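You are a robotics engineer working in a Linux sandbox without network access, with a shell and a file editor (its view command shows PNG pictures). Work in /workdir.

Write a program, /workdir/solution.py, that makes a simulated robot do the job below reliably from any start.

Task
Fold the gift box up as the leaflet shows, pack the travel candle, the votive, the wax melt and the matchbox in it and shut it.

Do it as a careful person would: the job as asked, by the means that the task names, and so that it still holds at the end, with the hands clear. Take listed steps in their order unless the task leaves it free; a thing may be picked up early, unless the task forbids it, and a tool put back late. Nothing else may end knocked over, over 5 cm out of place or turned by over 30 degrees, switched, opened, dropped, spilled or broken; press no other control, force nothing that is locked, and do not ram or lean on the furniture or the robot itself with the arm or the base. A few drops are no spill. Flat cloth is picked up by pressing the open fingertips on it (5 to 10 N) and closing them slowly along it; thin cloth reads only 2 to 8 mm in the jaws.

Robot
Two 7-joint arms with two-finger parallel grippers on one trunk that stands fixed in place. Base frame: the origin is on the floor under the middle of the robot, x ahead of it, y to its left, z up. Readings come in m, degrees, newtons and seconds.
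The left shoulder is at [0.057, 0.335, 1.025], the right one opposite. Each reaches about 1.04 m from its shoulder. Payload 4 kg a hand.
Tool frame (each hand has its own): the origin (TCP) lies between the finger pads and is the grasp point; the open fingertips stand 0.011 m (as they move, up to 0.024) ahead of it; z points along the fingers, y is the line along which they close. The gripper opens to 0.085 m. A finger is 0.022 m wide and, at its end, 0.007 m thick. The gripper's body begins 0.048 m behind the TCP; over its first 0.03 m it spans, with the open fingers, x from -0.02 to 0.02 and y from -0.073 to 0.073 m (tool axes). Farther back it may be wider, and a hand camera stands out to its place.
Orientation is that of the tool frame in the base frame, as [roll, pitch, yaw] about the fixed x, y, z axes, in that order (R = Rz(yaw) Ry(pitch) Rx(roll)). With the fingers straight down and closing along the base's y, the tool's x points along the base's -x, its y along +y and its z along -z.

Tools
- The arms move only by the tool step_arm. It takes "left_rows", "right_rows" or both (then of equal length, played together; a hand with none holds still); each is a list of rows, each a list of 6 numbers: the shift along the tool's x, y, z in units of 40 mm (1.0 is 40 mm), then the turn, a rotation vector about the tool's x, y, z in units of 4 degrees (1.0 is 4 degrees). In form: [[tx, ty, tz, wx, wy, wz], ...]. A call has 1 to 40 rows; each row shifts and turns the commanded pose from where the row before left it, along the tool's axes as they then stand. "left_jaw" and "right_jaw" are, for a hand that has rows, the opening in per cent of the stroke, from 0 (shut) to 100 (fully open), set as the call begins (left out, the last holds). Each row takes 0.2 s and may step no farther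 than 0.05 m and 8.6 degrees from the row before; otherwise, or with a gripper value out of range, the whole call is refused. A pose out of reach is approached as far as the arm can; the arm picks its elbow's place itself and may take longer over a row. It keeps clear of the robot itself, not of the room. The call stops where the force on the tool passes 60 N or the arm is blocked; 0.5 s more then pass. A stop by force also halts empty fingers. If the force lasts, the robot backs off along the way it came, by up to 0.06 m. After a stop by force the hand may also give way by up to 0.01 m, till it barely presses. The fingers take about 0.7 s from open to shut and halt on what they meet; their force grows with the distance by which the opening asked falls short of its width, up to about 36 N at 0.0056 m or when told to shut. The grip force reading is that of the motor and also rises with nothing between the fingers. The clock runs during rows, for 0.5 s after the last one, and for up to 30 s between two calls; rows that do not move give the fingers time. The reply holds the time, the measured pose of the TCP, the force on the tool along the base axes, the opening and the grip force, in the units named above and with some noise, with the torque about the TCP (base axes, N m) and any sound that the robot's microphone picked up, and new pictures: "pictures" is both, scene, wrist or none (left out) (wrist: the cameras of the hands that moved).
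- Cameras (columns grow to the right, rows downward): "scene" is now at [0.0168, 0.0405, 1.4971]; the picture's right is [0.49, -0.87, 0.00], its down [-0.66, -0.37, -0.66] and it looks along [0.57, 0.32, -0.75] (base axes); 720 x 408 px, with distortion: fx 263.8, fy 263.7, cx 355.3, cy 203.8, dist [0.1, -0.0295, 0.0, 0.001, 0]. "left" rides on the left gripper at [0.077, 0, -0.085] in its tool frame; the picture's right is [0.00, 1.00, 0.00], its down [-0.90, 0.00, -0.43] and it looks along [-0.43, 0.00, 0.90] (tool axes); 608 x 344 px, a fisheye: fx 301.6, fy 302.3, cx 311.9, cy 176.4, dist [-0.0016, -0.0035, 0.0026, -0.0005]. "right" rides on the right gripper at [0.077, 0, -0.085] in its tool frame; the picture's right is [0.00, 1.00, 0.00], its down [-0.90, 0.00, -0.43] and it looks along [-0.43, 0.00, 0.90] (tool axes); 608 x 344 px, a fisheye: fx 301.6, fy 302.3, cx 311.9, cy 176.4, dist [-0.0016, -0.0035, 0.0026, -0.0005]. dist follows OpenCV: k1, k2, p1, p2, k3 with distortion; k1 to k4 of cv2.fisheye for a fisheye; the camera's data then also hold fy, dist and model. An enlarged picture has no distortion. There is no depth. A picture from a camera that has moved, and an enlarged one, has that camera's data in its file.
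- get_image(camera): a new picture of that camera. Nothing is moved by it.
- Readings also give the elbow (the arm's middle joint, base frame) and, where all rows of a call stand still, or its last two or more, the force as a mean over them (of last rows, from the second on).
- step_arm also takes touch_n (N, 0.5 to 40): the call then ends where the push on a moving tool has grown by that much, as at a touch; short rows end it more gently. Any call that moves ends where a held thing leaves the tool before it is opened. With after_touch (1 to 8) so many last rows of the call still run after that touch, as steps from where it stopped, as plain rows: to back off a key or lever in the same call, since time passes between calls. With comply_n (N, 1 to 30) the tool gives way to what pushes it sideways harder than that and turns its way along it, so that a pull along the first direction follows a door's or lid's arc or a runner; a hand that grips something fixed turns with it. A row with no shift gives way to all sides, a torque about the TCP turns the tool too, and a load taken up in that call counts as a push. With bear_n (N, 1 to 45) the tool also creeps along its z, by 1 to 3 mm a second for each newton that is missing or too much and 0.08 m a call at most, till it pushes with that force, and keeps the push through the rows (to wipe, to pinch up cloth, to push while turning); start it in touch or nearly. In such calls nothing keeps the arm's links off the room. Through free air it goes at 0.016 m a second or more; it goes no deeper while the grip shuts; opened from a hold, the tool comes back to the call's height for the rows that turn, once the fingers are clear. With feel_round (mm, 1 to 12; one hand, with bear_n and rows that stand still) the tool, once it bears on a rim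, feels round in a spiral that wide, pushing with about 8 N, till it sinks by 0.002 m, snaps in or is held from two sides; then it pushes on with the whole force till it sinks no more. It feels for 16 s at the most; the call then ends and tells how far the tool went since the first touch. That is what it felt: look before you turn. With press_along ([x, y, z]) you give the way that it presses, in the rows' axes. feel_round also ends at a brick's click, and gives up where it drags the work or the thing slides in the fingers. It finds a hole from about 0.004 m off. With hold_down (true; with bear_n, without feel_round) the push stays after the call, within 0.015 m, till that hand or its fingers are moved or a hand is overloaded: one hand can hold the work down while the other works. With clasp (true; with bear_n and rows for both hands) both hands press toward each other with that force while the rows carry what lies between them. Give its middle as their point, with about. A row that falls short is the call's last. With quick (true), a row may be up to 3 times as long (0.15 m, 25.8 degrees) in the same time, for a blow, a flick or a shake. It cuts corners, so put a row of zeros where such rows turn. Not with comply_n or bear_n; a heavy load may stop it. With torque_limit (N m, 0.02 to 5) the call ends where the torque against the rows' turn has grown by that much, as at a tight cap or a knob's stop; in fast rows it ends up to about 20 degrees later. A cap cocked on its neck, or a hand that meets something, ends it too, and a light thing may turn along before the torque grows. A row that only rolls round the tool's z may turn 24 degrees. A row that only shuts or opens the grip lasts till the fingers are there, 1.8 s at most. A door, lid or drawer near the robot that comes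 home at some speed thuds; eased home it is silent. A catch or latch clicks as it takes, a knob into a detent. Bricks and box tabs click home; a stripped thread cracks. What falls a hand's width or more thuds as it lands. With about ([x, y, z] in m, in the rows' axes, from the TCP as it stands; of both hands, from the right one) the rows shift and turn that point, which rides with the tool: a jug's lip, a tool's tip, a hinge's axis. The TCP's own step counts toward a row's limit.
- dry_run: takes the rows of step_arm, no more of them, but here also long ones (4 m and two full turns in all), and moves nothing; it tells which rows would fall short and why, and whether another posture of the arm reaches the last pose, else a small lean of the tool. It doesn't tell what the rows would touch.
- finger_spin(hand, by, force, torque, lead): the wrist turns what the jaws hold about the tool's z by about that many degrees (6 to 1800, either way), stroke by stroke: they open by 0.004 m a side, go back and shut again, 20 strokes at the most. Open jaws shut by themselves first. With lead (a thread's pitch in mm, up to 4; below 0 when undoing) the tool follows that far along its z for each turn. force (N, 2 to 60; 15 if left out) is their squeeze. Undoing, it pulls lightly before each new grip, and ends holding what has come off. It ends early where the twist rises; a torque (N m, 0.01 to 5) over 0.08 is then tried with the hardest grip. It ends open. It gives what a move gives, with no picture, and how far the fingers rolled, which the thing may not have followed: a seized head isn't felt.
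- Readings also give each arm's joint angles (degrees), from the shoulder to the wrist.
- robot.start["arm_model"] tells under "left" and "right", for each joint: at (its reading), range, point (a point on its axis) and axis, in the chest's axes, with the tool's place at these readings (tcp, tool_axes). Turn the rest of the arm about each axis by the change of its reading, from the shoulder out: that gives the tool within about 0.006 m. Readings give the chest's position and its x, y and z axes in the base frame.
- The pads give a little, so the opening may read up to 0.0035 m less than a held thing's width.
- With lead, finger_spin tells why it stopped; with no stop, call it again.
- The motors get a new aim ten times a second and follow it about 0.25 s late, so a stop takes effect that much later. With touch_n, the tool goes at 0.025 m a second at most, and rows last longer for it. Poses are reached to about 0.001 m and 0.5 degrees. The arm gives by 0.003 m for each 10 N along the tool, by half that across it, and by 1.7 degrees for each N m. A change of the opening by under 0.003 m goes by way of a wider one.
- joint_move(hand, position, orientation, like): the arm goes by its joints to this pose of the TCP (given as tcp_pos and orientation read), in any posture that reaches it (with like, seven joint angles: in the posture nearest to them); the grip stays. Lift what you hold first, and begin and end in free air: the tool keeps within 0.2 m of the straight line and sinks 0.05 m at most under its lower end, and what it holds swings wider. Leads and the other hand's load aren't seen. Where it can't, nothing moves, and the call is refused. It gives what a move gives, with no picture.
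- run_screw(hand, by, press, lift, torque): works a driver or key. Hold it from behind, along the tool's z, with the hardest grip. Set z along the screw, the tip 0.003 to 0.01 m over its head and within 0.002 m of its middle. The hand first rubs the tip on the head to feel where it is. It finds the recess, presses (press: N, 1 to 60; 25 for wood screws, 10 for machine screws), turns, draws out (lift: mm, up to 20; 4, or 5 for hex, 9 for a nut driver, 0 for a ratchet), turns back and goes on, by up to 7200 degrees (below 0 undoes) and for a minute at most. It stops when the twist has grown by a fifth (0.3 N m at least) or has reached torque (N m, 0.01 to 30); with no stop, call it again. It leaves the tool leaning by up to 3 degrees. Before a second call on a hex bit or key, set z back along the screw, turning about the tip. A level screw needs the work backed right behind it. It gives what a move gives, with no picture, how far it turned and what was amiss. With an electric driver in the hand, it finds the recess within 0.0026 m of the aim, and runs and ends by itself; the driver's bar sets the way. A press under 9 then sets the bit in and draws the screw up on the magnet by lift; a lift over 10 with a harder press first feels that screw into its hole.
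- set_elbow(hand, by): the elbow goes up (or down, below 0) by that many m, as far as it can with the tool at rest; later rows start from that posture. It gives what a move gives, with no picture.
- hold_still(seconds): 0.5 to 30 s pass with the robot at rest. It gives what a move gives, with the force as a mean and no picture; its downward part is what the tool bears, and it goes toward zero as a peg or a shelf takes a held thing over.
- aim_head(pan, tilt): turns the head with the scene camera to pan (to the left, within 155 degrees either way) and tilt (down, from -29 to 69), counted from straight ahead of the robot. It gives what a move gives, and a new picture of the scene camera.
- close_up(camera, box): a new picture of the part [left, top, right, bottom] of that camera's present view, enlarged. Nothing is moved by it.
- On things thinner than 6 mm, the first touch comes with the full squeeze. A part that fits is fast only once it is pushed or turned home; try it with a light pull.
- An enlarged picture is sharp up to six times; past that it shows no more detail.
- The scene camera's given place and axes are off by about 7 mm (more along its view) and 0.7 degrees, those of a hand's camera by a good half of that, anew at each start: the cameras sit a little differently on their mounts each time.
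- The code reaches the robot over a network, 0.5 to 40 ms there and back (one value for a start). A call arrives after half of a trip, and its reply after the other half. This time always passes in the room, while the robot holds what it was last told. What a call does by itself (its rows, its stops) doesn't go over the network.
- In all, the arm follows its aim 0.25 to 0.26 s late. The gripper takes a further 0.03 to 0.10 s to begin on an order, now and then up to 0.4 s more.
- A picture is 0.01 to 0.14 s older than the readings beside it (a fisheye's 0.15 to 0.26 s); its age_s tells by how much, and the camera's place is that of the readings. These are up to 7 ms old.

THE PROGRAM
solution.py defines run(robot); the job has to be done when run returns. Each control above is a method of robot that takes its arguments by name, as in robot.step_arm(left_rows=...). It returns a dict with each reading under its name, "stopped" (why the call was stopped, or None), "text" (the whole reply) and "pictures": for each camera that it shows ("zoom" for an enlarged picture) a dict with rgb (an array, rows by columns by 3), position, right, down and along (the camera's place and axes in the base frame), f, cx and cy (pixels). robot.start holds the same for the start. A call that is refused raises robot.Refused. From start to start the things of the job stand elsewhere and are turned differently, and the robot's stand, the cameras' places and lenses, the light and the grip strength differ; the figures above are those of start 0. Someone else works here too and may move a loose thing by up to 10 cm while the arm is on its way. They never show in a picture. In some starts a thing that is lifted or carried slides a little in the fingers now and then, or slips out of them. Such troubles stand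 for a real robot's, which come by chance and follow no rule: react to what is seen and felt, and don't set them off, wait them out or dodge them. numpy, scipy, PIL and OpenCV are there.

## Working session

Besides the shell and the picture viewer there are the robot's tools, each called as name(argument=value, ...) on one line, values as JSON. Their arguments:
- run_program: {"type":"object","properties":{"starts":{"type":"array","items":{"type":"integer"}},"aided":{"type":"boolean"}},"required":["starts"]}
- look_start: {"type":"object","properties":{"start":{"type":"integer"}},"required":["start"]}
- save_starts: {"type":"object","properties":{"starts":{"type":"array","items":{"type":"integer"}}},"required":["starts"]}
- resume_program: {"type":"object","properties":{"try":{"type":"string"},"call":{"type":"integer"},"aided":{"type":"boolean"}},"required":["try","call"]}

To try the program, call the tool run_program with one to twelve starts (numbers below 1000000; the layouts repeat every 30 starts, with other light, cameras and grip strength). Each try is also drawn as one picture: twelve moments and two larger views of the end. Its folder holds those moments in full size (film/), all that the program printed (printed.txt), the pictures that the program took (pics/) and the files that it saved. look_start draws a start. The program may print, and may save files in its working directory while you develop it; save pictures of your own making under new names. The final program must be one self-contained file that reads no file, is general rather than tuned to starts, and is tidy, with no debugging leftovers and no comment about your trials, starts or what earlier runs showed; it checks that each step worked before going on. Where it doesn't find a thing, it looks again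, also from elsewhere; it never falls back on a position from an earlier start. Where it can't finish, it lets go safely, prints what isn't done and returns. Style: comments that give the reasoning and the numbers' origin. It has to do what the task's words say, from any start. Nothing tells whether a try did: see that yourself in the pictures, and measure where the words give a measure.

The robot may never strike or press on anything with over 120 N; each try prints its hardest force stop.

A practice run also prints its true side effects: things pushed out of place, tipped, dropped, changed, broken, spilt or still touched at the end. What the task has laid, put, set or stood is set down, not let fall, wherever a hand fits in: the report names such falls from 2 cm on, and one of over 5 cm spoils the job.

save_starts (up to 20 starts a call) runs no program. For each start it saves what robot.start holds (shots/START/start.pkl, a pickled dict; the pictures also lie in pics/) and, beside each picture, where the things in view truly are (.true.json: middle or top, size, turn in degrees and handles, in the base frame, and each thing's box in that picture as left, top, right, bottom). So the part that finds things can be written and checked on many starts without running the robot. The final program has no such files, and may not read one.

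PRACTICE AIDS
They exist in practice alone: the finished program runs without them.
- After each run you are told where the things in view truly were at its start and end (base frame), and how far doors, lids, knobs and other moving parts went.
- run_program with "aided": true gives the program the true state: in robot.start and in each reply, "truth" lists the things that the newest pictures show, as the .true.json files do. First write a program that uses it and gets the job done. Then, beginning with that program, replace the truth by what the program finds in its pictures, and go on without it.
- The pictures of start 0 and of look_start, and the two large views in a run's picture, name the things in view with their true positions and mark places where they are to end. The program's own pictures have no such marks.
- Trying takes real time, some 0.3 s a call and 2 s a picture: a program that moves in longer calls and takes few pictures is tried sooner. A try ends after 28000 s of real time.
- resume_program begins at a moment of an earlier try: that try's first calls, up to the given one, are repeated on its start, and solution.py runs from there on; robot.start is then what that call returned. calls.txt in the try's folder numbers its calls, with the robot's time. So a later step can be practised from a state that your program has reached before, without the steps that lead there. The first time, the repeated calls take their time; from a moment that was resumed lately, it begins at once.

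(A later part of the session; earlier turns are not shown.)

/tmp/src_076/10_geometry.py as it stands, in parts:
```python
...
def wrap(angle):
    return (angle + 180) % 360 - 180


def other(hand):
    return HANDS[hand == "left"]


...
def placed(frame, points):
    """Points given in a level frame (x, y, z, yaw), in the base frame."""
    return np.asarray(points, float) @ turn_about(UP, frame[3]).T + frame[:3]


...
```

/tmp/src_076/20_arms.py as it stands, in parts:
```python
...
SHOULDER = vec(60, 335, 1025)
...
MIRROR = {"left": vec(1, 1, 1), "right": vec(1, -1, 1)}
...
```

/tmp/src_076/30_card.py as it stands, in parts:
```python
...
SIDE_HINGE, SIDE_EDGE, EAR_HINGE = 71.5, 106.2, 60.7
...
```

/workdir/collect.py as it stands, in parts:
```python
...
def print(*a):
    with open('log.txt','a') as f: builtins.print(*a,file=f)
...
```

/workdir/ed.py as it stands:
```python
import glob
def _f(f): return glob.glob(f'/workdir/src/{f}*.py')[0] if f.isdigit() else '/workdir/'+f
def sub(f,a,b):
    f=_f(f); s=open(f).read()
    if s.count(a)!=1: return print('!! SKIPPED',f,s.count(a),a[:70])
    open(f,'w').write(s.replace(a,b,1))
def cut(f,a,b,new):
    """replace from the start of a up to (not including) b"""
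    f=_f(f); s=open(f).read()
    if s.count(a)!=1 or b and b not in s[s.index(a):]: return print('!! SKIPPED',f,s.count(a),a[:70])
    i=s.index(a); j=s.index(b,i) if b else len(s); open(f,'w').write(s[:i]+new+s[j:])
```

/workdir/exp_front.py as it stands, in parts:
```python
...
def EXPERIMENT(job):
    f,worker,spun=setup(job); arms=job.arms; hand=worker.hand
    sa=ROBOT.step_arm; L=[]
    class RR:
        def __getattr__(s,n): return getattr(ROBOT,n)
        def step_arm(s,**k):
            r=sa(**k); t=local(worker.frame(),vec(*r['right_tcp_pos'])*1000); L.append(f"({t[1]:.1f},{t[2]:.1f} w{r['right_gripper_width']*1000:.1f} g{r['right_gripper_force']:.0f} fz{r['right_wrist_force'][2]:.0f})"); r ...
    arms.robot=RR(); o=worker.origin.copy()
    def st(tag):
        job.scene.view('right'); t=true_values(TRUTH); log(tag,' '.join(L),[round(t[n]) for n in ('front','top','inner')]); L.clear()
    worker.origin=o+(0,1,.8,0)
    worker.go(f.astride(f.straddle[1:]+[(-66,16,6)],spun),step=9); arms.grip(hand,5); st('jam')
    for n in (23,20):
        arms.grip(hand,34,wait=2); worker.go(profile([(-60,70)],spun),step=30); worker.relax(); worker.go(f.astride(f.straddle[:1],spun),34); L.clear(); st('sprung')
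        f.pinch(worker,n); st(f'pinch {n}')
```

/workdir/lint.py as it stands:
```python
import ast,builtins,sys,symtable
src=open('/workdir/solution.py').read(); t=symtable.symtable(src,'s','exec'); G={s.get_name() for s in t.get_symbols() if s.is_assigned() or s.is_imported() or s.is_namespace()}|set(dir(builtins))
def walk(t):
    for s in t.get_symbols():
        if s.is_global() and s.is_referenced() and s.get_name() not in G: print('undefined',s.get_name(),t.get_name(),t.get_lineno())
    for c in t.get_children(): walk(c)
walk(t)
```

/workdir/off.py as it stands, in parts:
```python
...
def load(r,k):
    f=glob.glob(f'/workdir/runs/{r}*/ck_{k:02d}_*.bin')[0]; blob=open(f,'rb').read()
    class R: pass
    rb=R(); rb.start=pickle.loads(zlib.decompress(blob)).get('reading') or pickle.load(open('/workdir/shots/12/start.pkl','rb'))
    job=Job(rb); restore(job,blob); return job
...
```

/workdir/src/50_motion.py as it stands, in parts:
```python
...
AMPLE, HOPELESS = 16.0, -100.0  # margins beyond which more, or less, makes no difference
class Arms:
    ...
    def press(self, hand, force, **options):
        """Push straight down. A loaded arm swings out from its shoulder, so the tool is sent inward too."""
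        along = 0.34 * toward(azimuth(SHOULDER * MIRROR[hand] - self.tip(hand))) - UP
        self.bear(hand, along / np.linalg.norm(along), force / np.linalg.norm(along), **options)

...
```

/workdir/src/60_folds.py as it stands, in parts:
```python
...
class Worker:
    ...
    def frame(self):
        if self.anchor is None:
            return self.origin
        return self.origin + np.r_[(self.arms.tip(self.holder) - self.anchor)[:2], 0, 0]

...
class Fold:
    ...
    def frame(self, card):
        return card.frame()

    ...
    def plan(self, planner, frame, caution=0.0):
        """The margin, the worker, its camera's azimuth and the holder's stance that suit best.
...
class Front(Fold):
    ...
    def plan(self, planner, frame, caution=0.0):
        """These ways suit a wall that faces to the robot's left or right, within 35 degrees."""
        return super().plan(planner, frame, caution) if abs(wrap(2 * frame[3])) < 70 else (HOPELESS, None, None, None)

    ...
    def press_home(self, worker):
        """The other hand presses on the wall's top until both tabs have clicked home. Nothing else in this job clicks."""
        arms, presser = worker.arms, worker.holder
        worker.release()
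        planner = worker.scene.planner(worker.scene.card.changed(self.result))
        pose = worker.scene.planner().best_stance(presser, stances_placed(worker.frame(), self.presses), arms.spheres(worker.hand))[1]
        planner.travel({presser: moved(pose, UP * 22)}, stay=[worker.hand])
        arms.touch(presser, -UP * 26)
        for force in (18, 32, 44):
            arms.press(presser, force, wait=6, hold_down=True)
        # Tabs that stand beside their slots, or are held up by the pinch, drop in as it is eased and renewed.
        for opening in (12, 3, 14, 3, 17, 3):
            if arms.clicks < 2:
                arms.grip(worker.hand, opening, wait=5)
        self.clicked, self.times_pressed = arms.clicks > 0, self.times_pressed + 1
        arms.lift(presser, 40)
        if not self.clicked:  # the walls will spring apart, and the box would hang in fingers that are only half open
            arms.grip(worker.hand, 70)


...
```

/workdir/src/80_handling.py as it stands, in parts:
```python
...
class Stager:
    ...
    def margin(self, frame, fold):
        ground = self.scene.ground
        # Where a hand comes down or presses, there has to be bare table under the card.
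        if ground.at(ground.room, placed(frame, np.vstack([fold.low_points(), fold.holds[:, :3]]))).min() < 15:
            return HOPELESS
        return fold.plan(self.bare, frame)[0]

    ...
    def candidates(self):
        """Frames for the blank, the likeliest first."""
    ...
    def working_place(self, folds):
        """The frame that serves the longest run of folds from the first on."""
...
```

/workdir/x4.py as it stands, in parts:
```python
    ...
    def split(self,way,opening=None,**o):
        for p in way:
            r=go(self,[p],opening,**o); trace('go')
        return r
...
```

View /workdir/runs/086_start192/film.png

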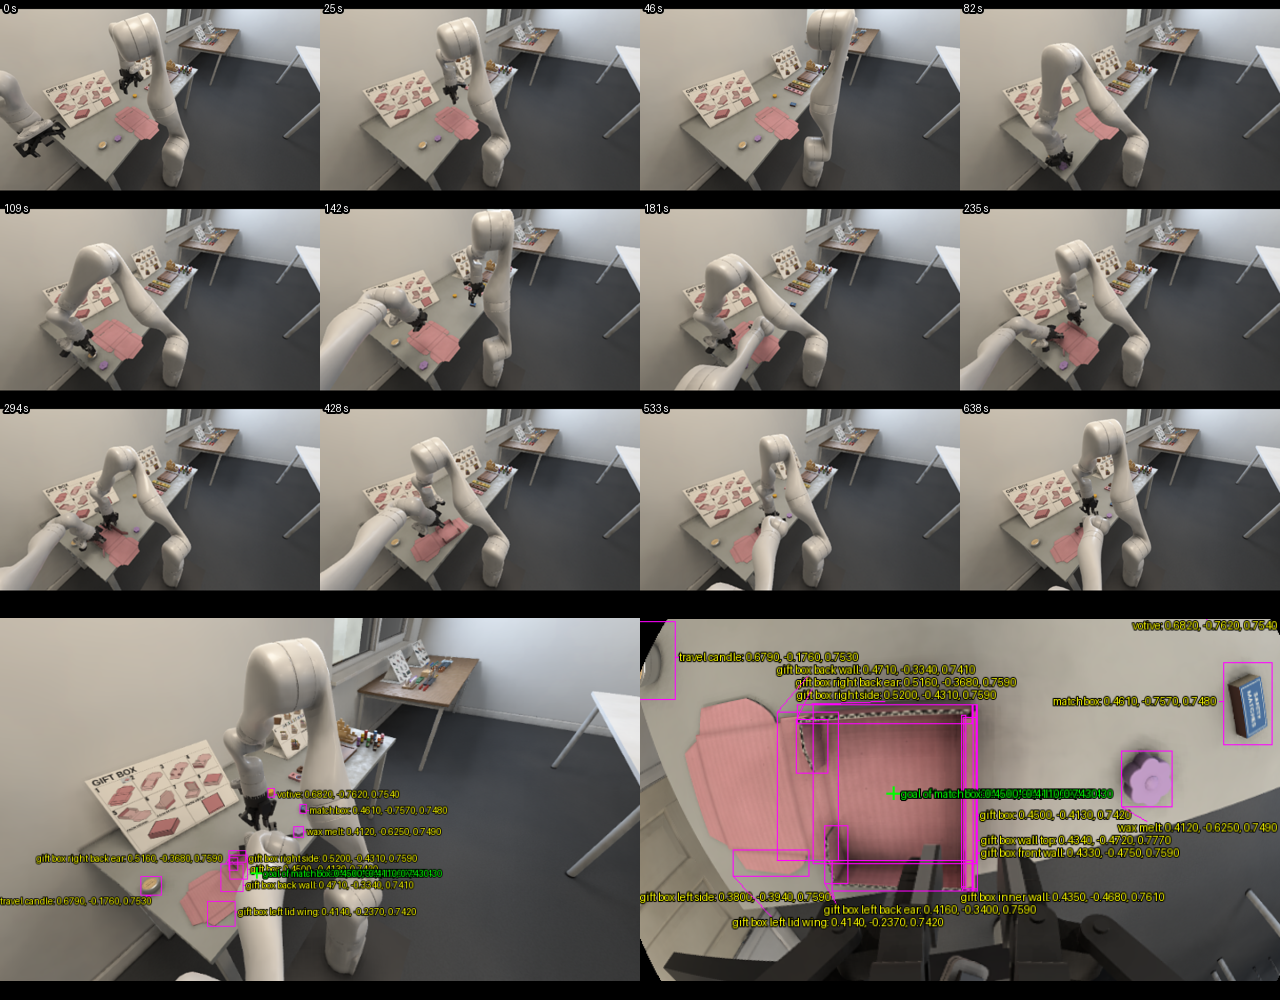

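```bash
cd /workdir; sed -n '/    def plan(self, planner, frame, caution=0.0):/,/^class Crease/p' src/60_folds.py | sed -n 1,26p; sed -n '/^class Stager/,/def slide/p' src/80_handling.py | head -120; cat off.py | head -30; ls runs/070_start72/ck_0[5-7]*
```

```text
    def plan(self, planner, frame, caution=0.0):
        """The margin, the worker, its camera's azimuth and the holder's stance that suit best.

        caution asks for more room between the arms.
        """
        best = (HOPELESS, None, None, None)
        sweeps = [(*planner.sweep(hand, stances_placed(frame, way), self.opening), hand, camera)
                  for hand in HANDS for camera, way in self.ways.items()]
        for margin, busy, hand, camera in sorted(sweeps, key=lambda sweep: -sweep[0]):
            if margin > best[0]:
                busy = busy + (0, 0, 0, caution)
                beside, hold = planner.best_stance(other(hand), stances_placed(frame, self.holds), busy)
                margin = min(margin, beside + caution / 2)
            if margin > best[0] and self.presses is not None:
                margin = min(margin, planner.best_stance(other(hand), stances_placed(frame, self.presses), busy[-1])[0])
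            if margin > best[0]:
                best = (margin, hand, camera, hold)
        return best


class Crease(Fold):
    def plan(self, planner, frame, caution=0.0):
        """These ways suit a wall that faces to the robot's left or right, within 35 degrees."""
        return super().plan(planner, frame, caution) if abs(wrap(2 * frame[3])) < 70 else (HOPELESS, None, None, None)

    def done(self, card):
class Stager:
    """Chooses working places and slides the box to them.

    It is slid by a standing side wall. The flat blank can only be drawn along under two fingertips,
    which slip too much to turn it, and is moved no farther than the first fold needs.
    """

    def __init__(self, scene, handler):
        self.scene, self.handler, self.arms = scene, handler, scene.arms
        points = scene.ground.points
        self.bare = Planner(self.arms, scene.card["z"], points)
        self.fixed = cKDTree(points[points[:, 2] < scene.ground.level + 5, :2])
        self.refusals = {}

    def walls(self):
        """The middles of the standing side walls, 24 mm up: there the fingers clear what is packed."""
        return [vec(sx * (SIDE_HINGE + 4), 0, 24) for sx, name in SIDE_NAME.items() if self.scene.card[f"{name} side"] > 55]

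    def supported(self, frames):
        """Whether the base and the lid's middle lie on the table, and the blank is 22 mm from the fixed things."""
        ground = self.scene.ground
        gaps = self.fixed.query(placed_all(frames, FLAT_OUTLINE)[..., :2], distance_upper_bound=50)[0].min(1)
        return (ground.at(ground.room, placed_all(frames, FOOTING)).min(1) >= 15) & (gaps >= 22)

    def margin(self, frame, fold):
        ground = self.scene.ground
        # Where a hand comes down or presses, there has to be bare table under the card.
        if ground.at(ground.room, placed(frame, np.vstack([fold.low_points(), fold.holds[:, :3]]))).min() < 15:
            return HOPELESS
        return fold.plan(self.bare, frame)[0]

    def serves(self, frame, folds, needed):
        """Whether all the folds have that margin at a frame. One that hasn't is tried first next time."""
        for fold in sorted(folds, key=lambda fold: -self.refusals.get(fold, 0)):
            if self.margin(frame, fold) < needed:
                self.refusals[fold] = max(self.refusals.values(), default=0) + 1
                return False
        return True

    def candidates(self):
        """Frames for the blank, the likeliest first."""
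        ground, here = self.scene.ground, self.scene.card.frame()
        yaws = range(0, 360, 15) if self.walls() else here[3:]
        frames = np.array([(x, y, here[2], yaw) for x in range(350, 680, 25) for y in range(-450, 451, 25) for yaw in yaws], float)
        frames = frames[ground.at(ground.room, frames) > 70]
        frames = frames[self.supported(frames)]
        if not self.walls():
            return frames[np.argsort(np.linalg.norm(frames - here, axis=1))]
        # The arms do best with the blank midway between them, its lid pointing 15 degrees ahead of either side.
        middle = frames[:, :3] + toward(frames[:, 3] + 90) * 50
        askew = np.abs(np.abs(wrap(frames[:, 3] + 90)) - 75)
        cost = np.hypot(middle[:, 0] - 480, 0.7 * middle[:, 1]) + np.minimum(2 * askew, 60) + 0.3 * np.abs(wrap(frames[:, 3] - here[3]))
        return frames[np.argsort(cost)]

    def slides(self, goal):
import sys,glob,pickle,zlib,time,os
os.chdir('/tmp')
exec(''.join(open(f).read()+'\n' for f in sorted(glob.glob('/workdir/src/*.py')))+open('/workdir/dev.py').read())
log=print
def load(r,k):
    f=glob.glob(f'/workdir/runs/{r}*/ck_{k:02d}_*.bin')[0]; blob=open(f,'rb').read()
    class R: pass
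    rb=R(); rb.start=pickle.loads(zlib.decompress(blob)).get('reading') or pickle.load(open('/workdir/shots/12/start.pkl','rb'))
    job=Job(rb); restore(job,blob); return job
def topmap(job,frames=(),extra=None):
    sc=job.scene; g=sc.ground; im=np.zeros(g.room.shape+(3,),'uint8'); im[g.room>0]=90; im[g.room>22]=130
    k=3; im=cv2.resize(im,None,fx=k,fy=k,interpolation=cv2.INTER_NEAREST)
    def dots(p,c):
        for q in ((p[:,:2]-g.grid[0,0,:2])/5*k).astype(int): cv2.circle(im,(int(q[1]),int(q[0])),1,c,-1)
    dots(g.points,(200,0,0)); dots(sc.card.points(),(255,150,150))
    for t in sc.things.values(): dots(t.points(),(255,255,0))
    for f in frames: dots(placed(f,FLAT_OUTLINE),(0,255,0))
    if extra is not None: dots(extra,(0,200,255))
    return im[::-1,::-1][100:900]
def loadviews(r):
    V=pickle.load(open(glob.glob(f'/workdir/runs/{r}*/views.pkl')[0],'rb'))
    return V
def mk(d): return View({**d['pic'],'rgb':cv2.imdecode(d['pic']['rgb'],1)},d['cam'],d['mount'],d['error'].copy(),d['bulk'])
def overlay(v,card):
    im=np.array(v.picture['rgb']).copy(); im[v.hidden]=im[v.hidden]//2+np.array([0,0,80],'uint8')
    e=v.pink^ndimage.binary_erosion(v.pink); im[e]=(0,255,0)
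    m,px=v.drawn(card); ch=v.outline_points(card)
    for p,c in zip(px,ch): cv2.circle(im,(int(round(p[0])),int(round(p[1]))),1 if c else 0,(255,255,0) if c else (0,0,255),-1)
    return im
def sheet(ims,cols,w=600):
runs/070_start72/ck_05_180.bin
runs/070_start72/ck_06_222.bin
runs/070_start72/ck_07_261.bin
```

```bash
cd /workdir; sed -n '/    def working_place/,/    def slide_to/p' src/80_handling.py | head -75; grep -n "GOOD_MARGIN =\|_MARGIN" src/*.py | head; cat > /tmp/t.py <<'E'
exec(open('/workdir/off.py').read())
job=load('070_start72',5); st=job.stager; sc=job.scene
print(sc.card.frame(),[f.task for f in job.folds][:3])
F=[f for f in job.folds if isinstance(f,Front)][0]
t=time.time()
c=st.candidates(); n=0
for fr in c:
    if abs(wrap(2*fr[3]))>=70 or fr[1]<-430 or time.time()-t>45: continue
    m=st.margin(fr,F)
    if m>5:
        r=F.plan(st.bare,fr); p=placed(fr,(0,-57,0)); print(fr,round(m),r[1],round(np.linalg.norm((p-SHOULDER*MIRROR[other(r[1])])[:2]))); n+=1
        if n>24: break
E
timeout 100 python3 /tmp/t.py
```

```text
    def working_place(self, folds):
        """The frame that serves the longest run of folds from the first on."""
        here = self.scene.card.frame()
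        frames, folds = self.candidates()[:500], folds if self.walls() else folds[:1]
        for needed in (GOOD_MARGIN, 2, LEAST_MARGIN):
            best, count = None, 0
            for frame in [here] * bool(self.supported(here[None])[0]) + list(frames):
                if self.serves(frame, folds[:count + 1], needed) and (frame is here or self.slide_to(frame)):
                    best, count = frame, count + 1
                    while count < len(folds) and self.serves(frame, [folds[count]], needed):
                        count += 1
                    if count == len(folds):
                        break
            if count:
                return best
        raise Failed("found no place where both arms can work on the box")

    def slide(self, goal):
        scene, arms = self.scene, self.arms
        hand, way, swept, moves = self.slide_to(goal)
        before = scene.card.frame()
        for name in moves:
            self.handler.set_aside(name, np.vstack([swept, scene.card.points()]))
        planner = scene.planner(scene.card)
        park = planner.parking_stance(other(hand), postures(hand, way[::3])[1])
        planner.travel({hand: moved(way[0], UP * HOVER), other(hand): park}, {hand: self.opening()})
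        scene.look([hand, "scene"])
        now = scene.card.frame()
        start = stances_placed(vec(*now[:3], now[3] - before[3]), moved(way[0], -before[:3]))
        if np.linalg.norm(start - way[0]) > 15 or self.in_the_way(swept, swept[:1]):
            return
        way = way + np.linspace(1, 0, len(way))[:, None] * (start - way[0])
        arms.go(hand, [moved(start, UP * 40), moved(start, UP * 18)], step=20)
        if self.walls():
            if not arms.go(hand, start, step=4, touch_n=3):
                arms.go(hand, start, 0, wait=3)
                arms.go(hand, way, step=25, wait=1)
                arms.go(hand, way[-1], self.opening(), wait=2)
        else:
            arms.touch(hand, -UP * 26)
            arms.bear(hand, -UP, 8, wait=3)
            # The card follows by about five sixths.
            way[:, :3] = arms.stance(hand)[:3] + 1.2 * (way[:, :3] - start[:3])
            arms.go(hand, way, step=10, bear_n=8)
        arms.lift(hand, HOVER + 40)
        scene.card = scene.card.changed({"x": goal[0], "y": goal[1], "yaw": goal[3]})
        scene.card = scene.refound([scene.close_up(goal[:3], 400)])
        scene.look([hand, "scene"])

    def stage(self, folds):
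        """See to it that the first of these folds can be done. A slide serves as many of them as it can."""
        scene, goal = self.scene, None
        for _ in range(7):
            here = scene.card.frame()
            arrived = goal is not None and np.linalg.norm(placed(here, FLAT_OUTLINE) - placed(goal, FLAT_OUTLINE), axis=1).max() < 12
            if arrived or self.serves(here, folds[:1], 0):
                working = placed(here, folds[0].low_points(45))
                for name in self.in_the_way(scene.card.points(), working):
                    self.handler.set_aside(name, np.vstack([scene.card.points(), placed(here, FLAT_OUTLINE), working]))
                return
            if goal is None or not self.walls() or self.slide_to(goal) is None:
                goal = self.working_place(folds)
            if (goal != here).any():
                self.slide(goal)
        raise Failed("could not slide the box to a working place")
src/80_handling.py:253:LEAST_MARGIN, GOOD_MARGIN = -4.0, 6.0
src/80_handling.py:357:            if reach > LEAST_MARGIN and len(places) >= 25 * len(moves):
src/80_handling.py:365:        for needed in (GOOD_MARGIN, 2, LEAST_MARGIN):
src/90_job.py:39:            self.folds[:2] = sorted(pair, key=lambda fold: -min(self.stager.margin(self.scene.card.frame(), fold), GOOD_MARGIN))
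[ 537.5 -300.   739.7   89. ] ['turn in the right ears', 'fold the front wall over and lock it', 'raise the back wall']
[ 475.  -300.   739.7  345. ] 16 right 798
[ 450.  -300.   739.7  345. ] 14 right 785
[ 475.  -325.   739.7  345. ] 16 right 819
[ 450.  -325.   739.7  345. ] 16 right 808
[ 500.  -325.   739.7  345. ] 16 right 832
[ 475.  -300.   739.7    0. ] 16 right 807
[ 500.  -300.   739.7    0. ] 15 right 820
[ 525.  -325.   739.7  345. ] 16 right 845
[ 450.  -300.   739.7    0. ] 16 right 794
[ 475.  -350.   739.7  345. ] 16 right 841
[ 450.  -350.   739.7  345. ] 16 right 830
[ 500.  -350.   739.7  345. ] 16 right 854
[ 475.  -300.   739.7  330. ] 10 right 786
[ 475.  -325.   739.7    0. ] 16 right 828
[ 525.  -350.   739.7  345. ] 16 right 866
[ 500.  -325.   739.7    0. ] 16 right 841
[ 450.  -325.   739.7    0. ] 16 right 816
[ 525.  -325.   739.7    0. ] 16 right 855
[ 550.  -350.   739.7  345. ] 16 right 880
[ 500.  -300.   739.7   15. ] 15 right 826
[ 475.  -300.   739.7   15. ] 9 right 813
[ 475.  -375.   739.7  345. ] 16 right 863
[ 450.  -375.   739.7  345. ] 16 right 852
[ 525.  -300.   739.7   15. ] 16 right 840
[ 550.  -325.   739.7    0. ] 16 right 868
```

```bash
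cd /workdir; python3 - <<'E'
from ed import *
sub('60','''        """These ways suit a wall that faces to the robot's left or right, within 35 degrees."""
        return super().plan(planner, frame, caution) if abs(wrap(2 * frame[3])) < 70 else (HOPELESS, None, None, None)
''','''        """These ways suit a wall that faces to the robot's left or right, within 35 degrees.

        The tabs need about 32 N, which an arm gives only up to some 830 mm from its shoulder.
        """
        if abs(wrap(2 * frame[3])) >= 70:
            return HOPELESS, None, None, None
        margin, hand, camera, hold = super().plan(planner, frame, caution)
        if hand is not None:
            stretch = placed(frame, (0, -EAR_HINGE, 0)) - SHOULDER * MIRROR[other(hand)]
            margin = min(margin, (835 - np.linalg.norm(stretch[:2])) / 5)
        return margin, hand, camera, hold
''')
sub('60','''        for force in (18, 32, 44):
            arms.press(presser, force, wait=6, hold_down=True)
''','''        self.times_pressed += 1
        for force in (18, 32, 44):
            try:
                arms.press(presser, force, wait=6, hold_down=True)
            except Blocked:  # the arm is too far stretched for this force, so it goes back to the one before
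                arms.press(presser, force - 13, wait=6, hold_down=True)
                break
''')
sub('60','''self.clicked, self.times_pressed = arms.clicks > 0, self.times_pressed + 1''','''self.clicked = arms.clicks > 0''')
import glob,numpy as np
for f in sorted(glob.glob('/workdir/runs/086*/calls.txt')):
    R=[l.split() for l in open(f) if l[0].isdigit()]; t=np.array([float(r[1]) for r in R]); d=np.diff(t,prepend=0)
    hits=[i for i in range(2,len(R)) if 5.0<d[i]<5.4 and 3.1<d[i-1]<4.4 and R[i][3]=='step_arm' and R[i-1][3]=='step_arm']
    print(f[-13:-10],[(i+1,d[i+1:i+10].round(1).tolist()) for i in hits])
E
cat > /tmp/t.py <<'E'
exec(open('/workdir/off.py').read())
for r in ('070_start72','078_start127','076_start106','076_start103'):
    job=load(r,6); st=job.stager; sc=job.scene; t=time.time()
    F=job.folds[0]; here=sc.card.frame()
    g=st.working_place(job.folds); print(r,here,round(st.margin(here,F)),'->',g,[round(st.margin(g,f)) for f in job.folds],round(time.time()-t),flush=True)
job=load('070_start72',5); st=job.stager; t=time.time(); g=st.working_place(job.folds[1:]); print(g,[round(st.margin(g,f)) for f in job.folds],round(time.time()-t))
E
timeout 150 python3 /tmp/t.py
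```

```text
158 [(206, [0.9, 1.6, 1.6, 1.3, 1.7, 2.1, 2.0, 1.5, 1.4])]
180 [(192, [0.9, 1.9, 1.2, 1.3, 1.6, 1.8, 2.3, 1.6, 1.3]), (220, [0.9, 2.4, 1.3, 1.0, 1.5, 1.9, 1.6, 1.3, 0.9])]
181 [(218, [1.4, 0.7, 1.4, 1.5, 1.3, 1.2, 2.2, 1.9, 1.5]), (460, [1.5, 0.0, 1.6, 1.0, 0.0, 0.0, 0.4, 0.7, 3.6])]
183 [(186, [0.9, 1.7, 1.3, 1.4, 1.2, 1.6, 1.7, 1.9, 1.6])]
184 [(214, [0.9, 1.6, 1.5, 1.4, 1.1, 2.3, 1.9, 1.5, 1.4])]
189 [(228, [1.5, 2.3, 1.3, 1.4, 2.2, 2.0, 1.5, 1.3, 0.7])]
192 [(263, [1.5, 2.4, 1.4, 2.4, 1.7, 2.0, 1.5, 1.4, 0.9]), (289, [0.9, 1.4, 1.6, 1.3, 0.9, 1.6, 1.9, 1.6, 1.3]), (324, [1.0, 2.3, 1.4, 1.1, 1.9, 2.0, 1.5, 1.3, 1.0]), (358, [0.9, 2.3, 1.4, 0.9, 1.8, 1.9, 1.7, 1.4, 0.9])]
193 [(216, [0.9, 2.3, 1.4, 0.9, 1.8, 1.9, 1.7, 1.4, 0.9])]
196 [(203, [1.4, 0.7, 2.9, 1.3, 1.7, 2.2, 1.9, 1.5, 1.4])]
197 [(206, [0.9, 1.8, 1.3, 1.3, 1.1, 1.7, 1.9, 1.7, 1.3])]
199 [(212, [0.9, 2.8, 1.3, 1.6, 1.3, 1.7, 1.9, 1.5, 1.3])]
200 [(199, [1.3, 0.8, 1.5, 1.5, 1.3, 1.2, 1.7, 1.9, 1.5])]
  stageplan 30.2s goal [ 477.6 -294.6  739.7  344.4] [8, -100, -100, -100, -100, -100, -100, -47]
070_start72 [ 477.6 -294.6  739.7  344.4] 8 -> [ 477.6 -294.6  739.7  344.4] [8, -100, -100, -100, -100, -100, -100, -47] 31
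  stageplan 1.2s goal [ 426.  -126.   739.6  180.7] [16, 15, 14, 14, 16, 16, 15, 16]
078_start127 [ 426.  -126.   739.6  180.7] 16 -> [ 426.  -126.   739.6  180.7] [16, 15, 14, 14, 16, 16, 15, 16] 3
  stageplan 49.8s goal [ 441.4 -222.5  739.7  343.8] [7, -100, 16, -100, 16, 16, -100, -44]
076_start106 [ 441.4 -222.5  739.7  343.8] 7 -> [ 441.4 -222.5  739.7  343.8] [7, -100, 16, -100, 16, 16, -100, -44] 52
  stageplan 13.6s goal [600.   50.  739.5  15. ] [16, 8, 16, 16, 16, 16, 16, 15]
076_start103 [575.4 144.8 739.5 344.8] 16 -> [600.   50.  739.5  15. ] [16, 8, 16, 16, 16, 16, 16, 15] 15
  stageplan 27.1s goal [ 475.  -300.   739.7  345. ] [7, -100, -100, -100, -100, -100, -100, -42]
[ 475.  -300.   739.7  345. ] [16, 7, -100, -100, -100, -100, -100, -100, -42] 27
```

```bash
cd /workdir; ls src; grep -n "narrow_openings" -r src; cat B; diff <(cat solution.py) final_086.py && echo same
```

```text
10_geometry.py
20_arms.py
30_card.py
40_vision.py
50_motion.py
60_folds.py
70_sight.py
80_handling.py
90_job.py
src/60_folds.py:281:        self.narrow_openings = itertools.cycle((23, 20, 26))  # one for each attempt: the creases' stiffness shifts the best
src/60_folds.py:335:        self.pinch(worker, next(self.narrow_openings))
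#!/usr/bin/env python3
"""B [until=N] [from=RUN:STEP] [exp=file] -> builds solution.py for development"""
import sys,glob,base64
o=dict(a.split('=') for a in sys.argv[1:])
s=''.join(open(f).read().rstrip('\n')+'\n\n\n' for f in sorted(glob.glob('/workdir/src/*.py'))).rstrip('\n')+'\n'
if 'final' not in o:
    s+=open('/workdir/dev.py').read()
    if 'until' in o: s+=f"UNTIL={o['until']}\n"
    if 'exp' in o: s+=open('/workdir/'+o['exp']).read()
    if 'from' in o:
        r,k=o['from'].split(':'); f=glob.glob(f'/workdir/runs/{r}*/ck_{int(k):02d}_*.bin')[0]; n=int(o.get("call",f.split("_")[-1][:-4]))
        s+=f"RESUME=({int(k)},{n},{base64.b64encode(open(f,'rb').read())!r})\n"; print(f.split('/')[-2],'call',n)
open('/workdir/solution.py','w').write(s); compile(s,'s','exec')
same
```

```bash
cd /workdir; ./B final=1; python3 lint.py; python3 -c "import solution"; diff final_086.py solution.py; sed -n 255,420p src/60_folds.py; ls runs | tail -5
```

```text
1319,1320c1319,1329
<         """These ways suit a wall that faces to the robot's left or right, within 35 degrees."""
<         return super().plan(planner, frame, caution) if abs(wrap(2 * frame[3])) < 70 else (HOPELESS, None, None, None)
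---
>         """These ways suit a wall that faces to the robot's left or right, within 35 degrees.
> 
>         The tabs need about 32 N, which an arm gives only up to some 830 mm from its shoulder.
>         """
>         if abs(wrap(2 * frame[3])) >= 70:
>             return HOPELESS, None, None, None
>         margin, hand, camera, hold = super().plan(planner, frame, caution)
>         if hand is not None:
>             stretch = placed(frame, (0, -EAR_HINGE, 0)) - SHOULDER * MIRROR[other(hand)]
>             margin = min(margin, (835 - np.linalg.norm(stretch[:2])) / 5)
>         return margin, hand, camera, hold
1378a1388
>         self.times_pressed += 1
1380c1390,1394
<             arms.press(presser, force, wait=6, hold_down=True)
---
>             try:
>                 arms.press(presser, force, wait=6, hold_down=True)
>             except Blocked:  # the arm is too far stretched for this force, so it goes back to the one before
>                 arms.press(presser, force - 13, wait=6, hold_down=True)
>                 break
1385c1399
<         self.clicked, self.times_pressed = arms.clicks > 0, self.times_pressed + 1
---
>         self.clicked = arms.clicks > 0


class Front(Fold):
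    """Raise the front wall, roll the inner wall over it, pinch the two together and press the tabs home."""

    task = "fold the front wall over and lock it"
    result, least = {"front": 89, "top": 87, "inner": 92, **dict.fromkeys([*SIDES_UP, "left front ear", "right front ear"], 89)}, {"front": 75}
    mishaps = [{"front": 52, "top": 54, "inner": inner} for inner in (10, 30, 55)] + [{"front": 45, "top": 36, "inner": 8}, {}]
    opening = 34.0  # spread out, the two walls span 40 mm; in less than that the inner one can't spring up
    # Places of the shut fingers' inner corner. The inner wall is lifted first and then pushed on, which
    # raises the front wall too. Pushed down into the box, it gets a crease that an open finger can bend.
    back_off = [(-133, 32), (-148, 20), (-148, 5)]
    roll = [(-132, 5), (-125, 15), (-114, 31), (-100, 44), (-88, 51), (-73, 56), (-58, 57), (-45, 54), (-40, 48), (-38, 42),
            (-30, 38), (-18, 36), (-19, 20), (-22, 4)]
    unroll = [(-20, 35), (-30, 72), (-118, 72)]
    # Places of the open hand's outer fingertip, and its lean away from the box. That finger raises the front
    # wall while the inner one turns the inner wall down. An open finger curls up at a few newtons on
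    # its back; leaning so, both are loaded on their pads.
    straddle = [(-150, 55, 35), (-108, 33, 35), (-88, 28, 35), (-74, 25, 35), (-66, 23, 35), (-67, 21, 20)]
    # Pushed on its cut edge while it hangs less than 55 degrees down, the inner wall sticks to the pad and bends the
    # wall's top backward. So the hand narrows at these places, and its fingertip stays on the face till about 65.
    narrowing = [(-67, 23, 12)]
    sinking = [(-66.5, 22, 4), (-66.5, 12, 0), (-66.5, 3, 0)]

    def __init__(self):
        self.clicked, self.times_pressed = False, 0
        self.narrow_openings = itertools.cycle((23, 20, 26))  # one for each attempt: the creases' stiffness shifts the best
        points = [(-155, HOVER), (-160, 5), (-100, 50), (-30, 36), (-31, 10), (-129, HOVER)]
        # The hand rolls with its flat side and then turns a quarter, to close across the wall.
        self.ways = {(camera, spun): np.vstack([profile(points, camera), self.astride(self.straddle, spun), profile([(-53, 4)], spun), self.aside(spun)])
                     for camera in (-90, 90) for spun in (camera + 90, camera - 90)}
        spots = [(x, y, THICK) for x, y in ((-18, 36), (0, 38), (18, 36))]
        self.holds = clear_of_card(pressing_stances(spots, (20, 28, 36)), [TRAY])
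        # The presser lays its 22 mm edge across the wall's ridge; a corner would slide off it.
        self.presses = np.vstack([pressing_stances([(54 * sx, -57, WALL_HEIGHT)], (30, 36, 42), [lean], (lean - 90, lean + 90))
                                  for sx in (-1, 1) for lean in 90 - 90 * sx + vec(-30, -15, 0, 15, 30)])

    def plan(self, planner, frame, caution=0.0):
        """These ways suit a wall that faces to the robot's left or right, within 35 degrees.

        The tabs need about 32 N, which an arm gives only up to some 830 mm from its shoulder.
        """
        if abs(wrap(2 * frame[3])) >= 70:
            return HOPELESS, None, None, None
        margin, hand, camera, hold = super().plan(planner, frame, caution)
        if hand is not None:
            stretch = placed(frame, (0, -EAR_HINGE, 0)) - SHOULDER * MIRROR[other(hand)]
            margin = min(margin, (835 - np.linalg.norm(stretch[:2])) / 5)
        return margin, hand, camera, hold

    def done(self, card):
        """Friction can hold the walls up for a while without the tabs. A wall that didn't click is pressed twice."""
        return (self.clicked or self.times_pressed > 1) and super().done(card)

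    @staticmethod
    def astride(places, camera, opening=opening):
        return np.array([stance((0, *vec(y, z) + opening / 2 * toward(tilt)[:2]), camera, tilt, -90) for y, z, tilt in places])

    @staticmethod
    def aside(camera, z=10):
        """The pinch's last stance. It lies off the middle, toward the camera, to leave room for the presser."""
        return profile([(-EAR_HINGE, z)], camera, 28 * toward(camera)[0])

    def work(self, worker):
        arms, hand, card = worker.arms, worker.hand, worker.scene.card
        camera, spun = worker.camera

        def go(corners, **options):
            worker.go(profile(np.subtract(corners, (HALF_WIDTH, 0)), camera), **options)

        if card["front"] + card["top"] + card["inner"] < 20:
            worker.lift_edge(vec(0, -102, 0, 180), 36.5, 10, 70, camera)
            go(self.back_off[:1], step=12)
        if card["front"] < 40:
            go(self.back_off[1:], step=12)
            worker.relax()
            go(self.roll, step=8)
        go(self.unroll if card["front"] < 40 else self.unroll[-1:], step=15)
        worker.relax()
        worker.go(self.astride(self.straddle[:1], spun), self.opening)
        self.pinch(worker, next(self.narrow_openings))
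        if arms.width(hand) < 16:  # the two walls and the ears between them are 10 mm thick
            worker.go(np.vstack([profile([(-EAR_HINGE, 10)], spun), self.aside(spun)]), 13, step=6)
            arms.grip(hand, 8)
            self.press_home(worker)
        arms.grip(hand, max(self.opening, arms.opening[hand]), wait=2)
        worker.go(self.aside(spun, HOVER + 10), step=20)

    def pinch(self, worker, narrow):
        """Turn the inner wall down and close the fingers on both walls."""
        spun = worker.camera[1]
        for places, opening, step in ((self.straddle[1:], self.opening, 5), (self.narrowing, (self.opening + narrow) / 2, 3), (self.sinking, narrow, 3)):
            worker.go(self.astride(places, spun, opening), opening, step=step)
        # From here on the tabs scrape over the floor. They jam there if the wall is still pushed on its face,
        # which also pushes it down; so the inner finger goes to the floor between them and pushes the cut edge.
        worker.arms.press(worker.hand, 6, wait=3)
        worker.go(self.astride([(-66, 3, 0)], spun, narrow - 6), narrow - 6, step=3, wait=1)
        worker.go(profile([(-EAR_HINGE, 4)], spun), 5, step=2, wait=4)

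    def press_home(self, worker):
        """The other hand presses on the wall's top until both tabs have clicked home. Nothing else in this job clicks."""
        arms, presser = worker.arms, worker.holder
        worker.release()
        planner = worker.scene.planner(worker.scene.card.changed(self.result))
        pose = worker.scene.planner().best_stance(presser, stances_placed(worker.frame(), self.presses), arms.spheres(worker.hand))[1]
        planner.travel({presser: moved(pose, UP * 22)}, stay=[worker.hand])
        arms.touch(presser, -UP * 26)
        self.times_pressed += 1
        for force in (18, 32, 44):
            try:
                arms.press(presser, force, wait=6, hold_down=True)
            except Blocked:  # the arm is too far stretched for this force, so it goes back to the one before
                arms.press(presser, force - 13, wait=6, hold_down=True)
                break
        # Tabs that stand beside their slots, or are held up by the pinch, drop in as it is eased and renewed.
        for opening in (12, 3, 14, 3, 17, 3):
            if arms.clicks < 2:
                arms.grip(worker.hand, opening, wait=5)
        self.clicked = arms.clicks > 0
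        arms.lift(presser, 40)
        if not self.clicked:  # the walls will spring apart, and the box would hang in fingers that are only half open
            arms.grip(worker.hand, 70)


# A hand that leans back this far gets its fingertip behind the lid, with its knuckle just clear of it.
# It turns a knuckle to the lid: on its flat sides the lid's end would catch under the camera or the plug.
LID_TILT = 36.0
LID_MISHAPS = [{"back": back, "lid": lid} for back in range(0, 91, 15) for lid in range(0, 100, 8)]


def leaning_at(y, z, tilt=LID_TILT):
    """A stance that leans back from the box, by the place of the fingertips' front edge."""
    tip = vec(y, z) + HALF_THICK * toward(-tilt)[:2]
    return stance((0, tip[0], max(tip[1], 1.5 + HALF_THICK * np.sin(np.radians(tilt)))), 0, tilt, 90)


def behind_lid(back, lid, distance, tilt=LID_TILT):
    """The leaning stance whose front edge is on the lid's outer face, that far from its hinge."""
    return leaning_at(*lid_point(back, lid, distance) + THICK / 2 * toward(back + lid - 90)[:2], tilt)


def behind_wall(*angles):
    """Leaning stances on the back wall's outer face, 7 mm from its top."""
    return [behind_lid(angle, 0, -7) for angle in angles]


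def facing(camera, poses):
    return np.c_[np.array(poses)[:, :5], np.full(len(poses), camera)]


class Back(Fold):
    """Stand the lid up, carry the back wall up by friction on the lid's foot, and then push the wall itself.

    The lid's crease is the weaker by a third, so a push far up the lid bends only that.
    """

    result, least, mishaps = {"back": 44, "lid": 36}, {"back": 30, "lid": 0}, LID_MISHAPS
    wall = [leaning_at(125, 20), leaning_at(112, 0)] + behind_wall(22, 40, 55, 70, 84)
    away = behind_wall(70, 50) + [leaning_at(125, 20), leaning_at(170, 40), leaning_at(190, 110)]

    def __init__(self, task, length, state):
        self.task, self.length = task, length
        self.end, back = LID_HINGE + length, state.get("back", 2)
        # The fingertip stays near the lid's end until the lid is steeper than the hand, and then goes down it.
        self.rise = [leaning_at(self.end + 14, z) for z in (50, 0)] + [leaning_at(self.end - 22, 0)]
        self.rise += [behind_lid(back + 2, lid - back, length - short) for lid, short in ((17, 26), (32, 26), (47, 24), (62, 22), (77, 25))]
086_start193
086_start196
086_start197
086_start199
086_start200
```

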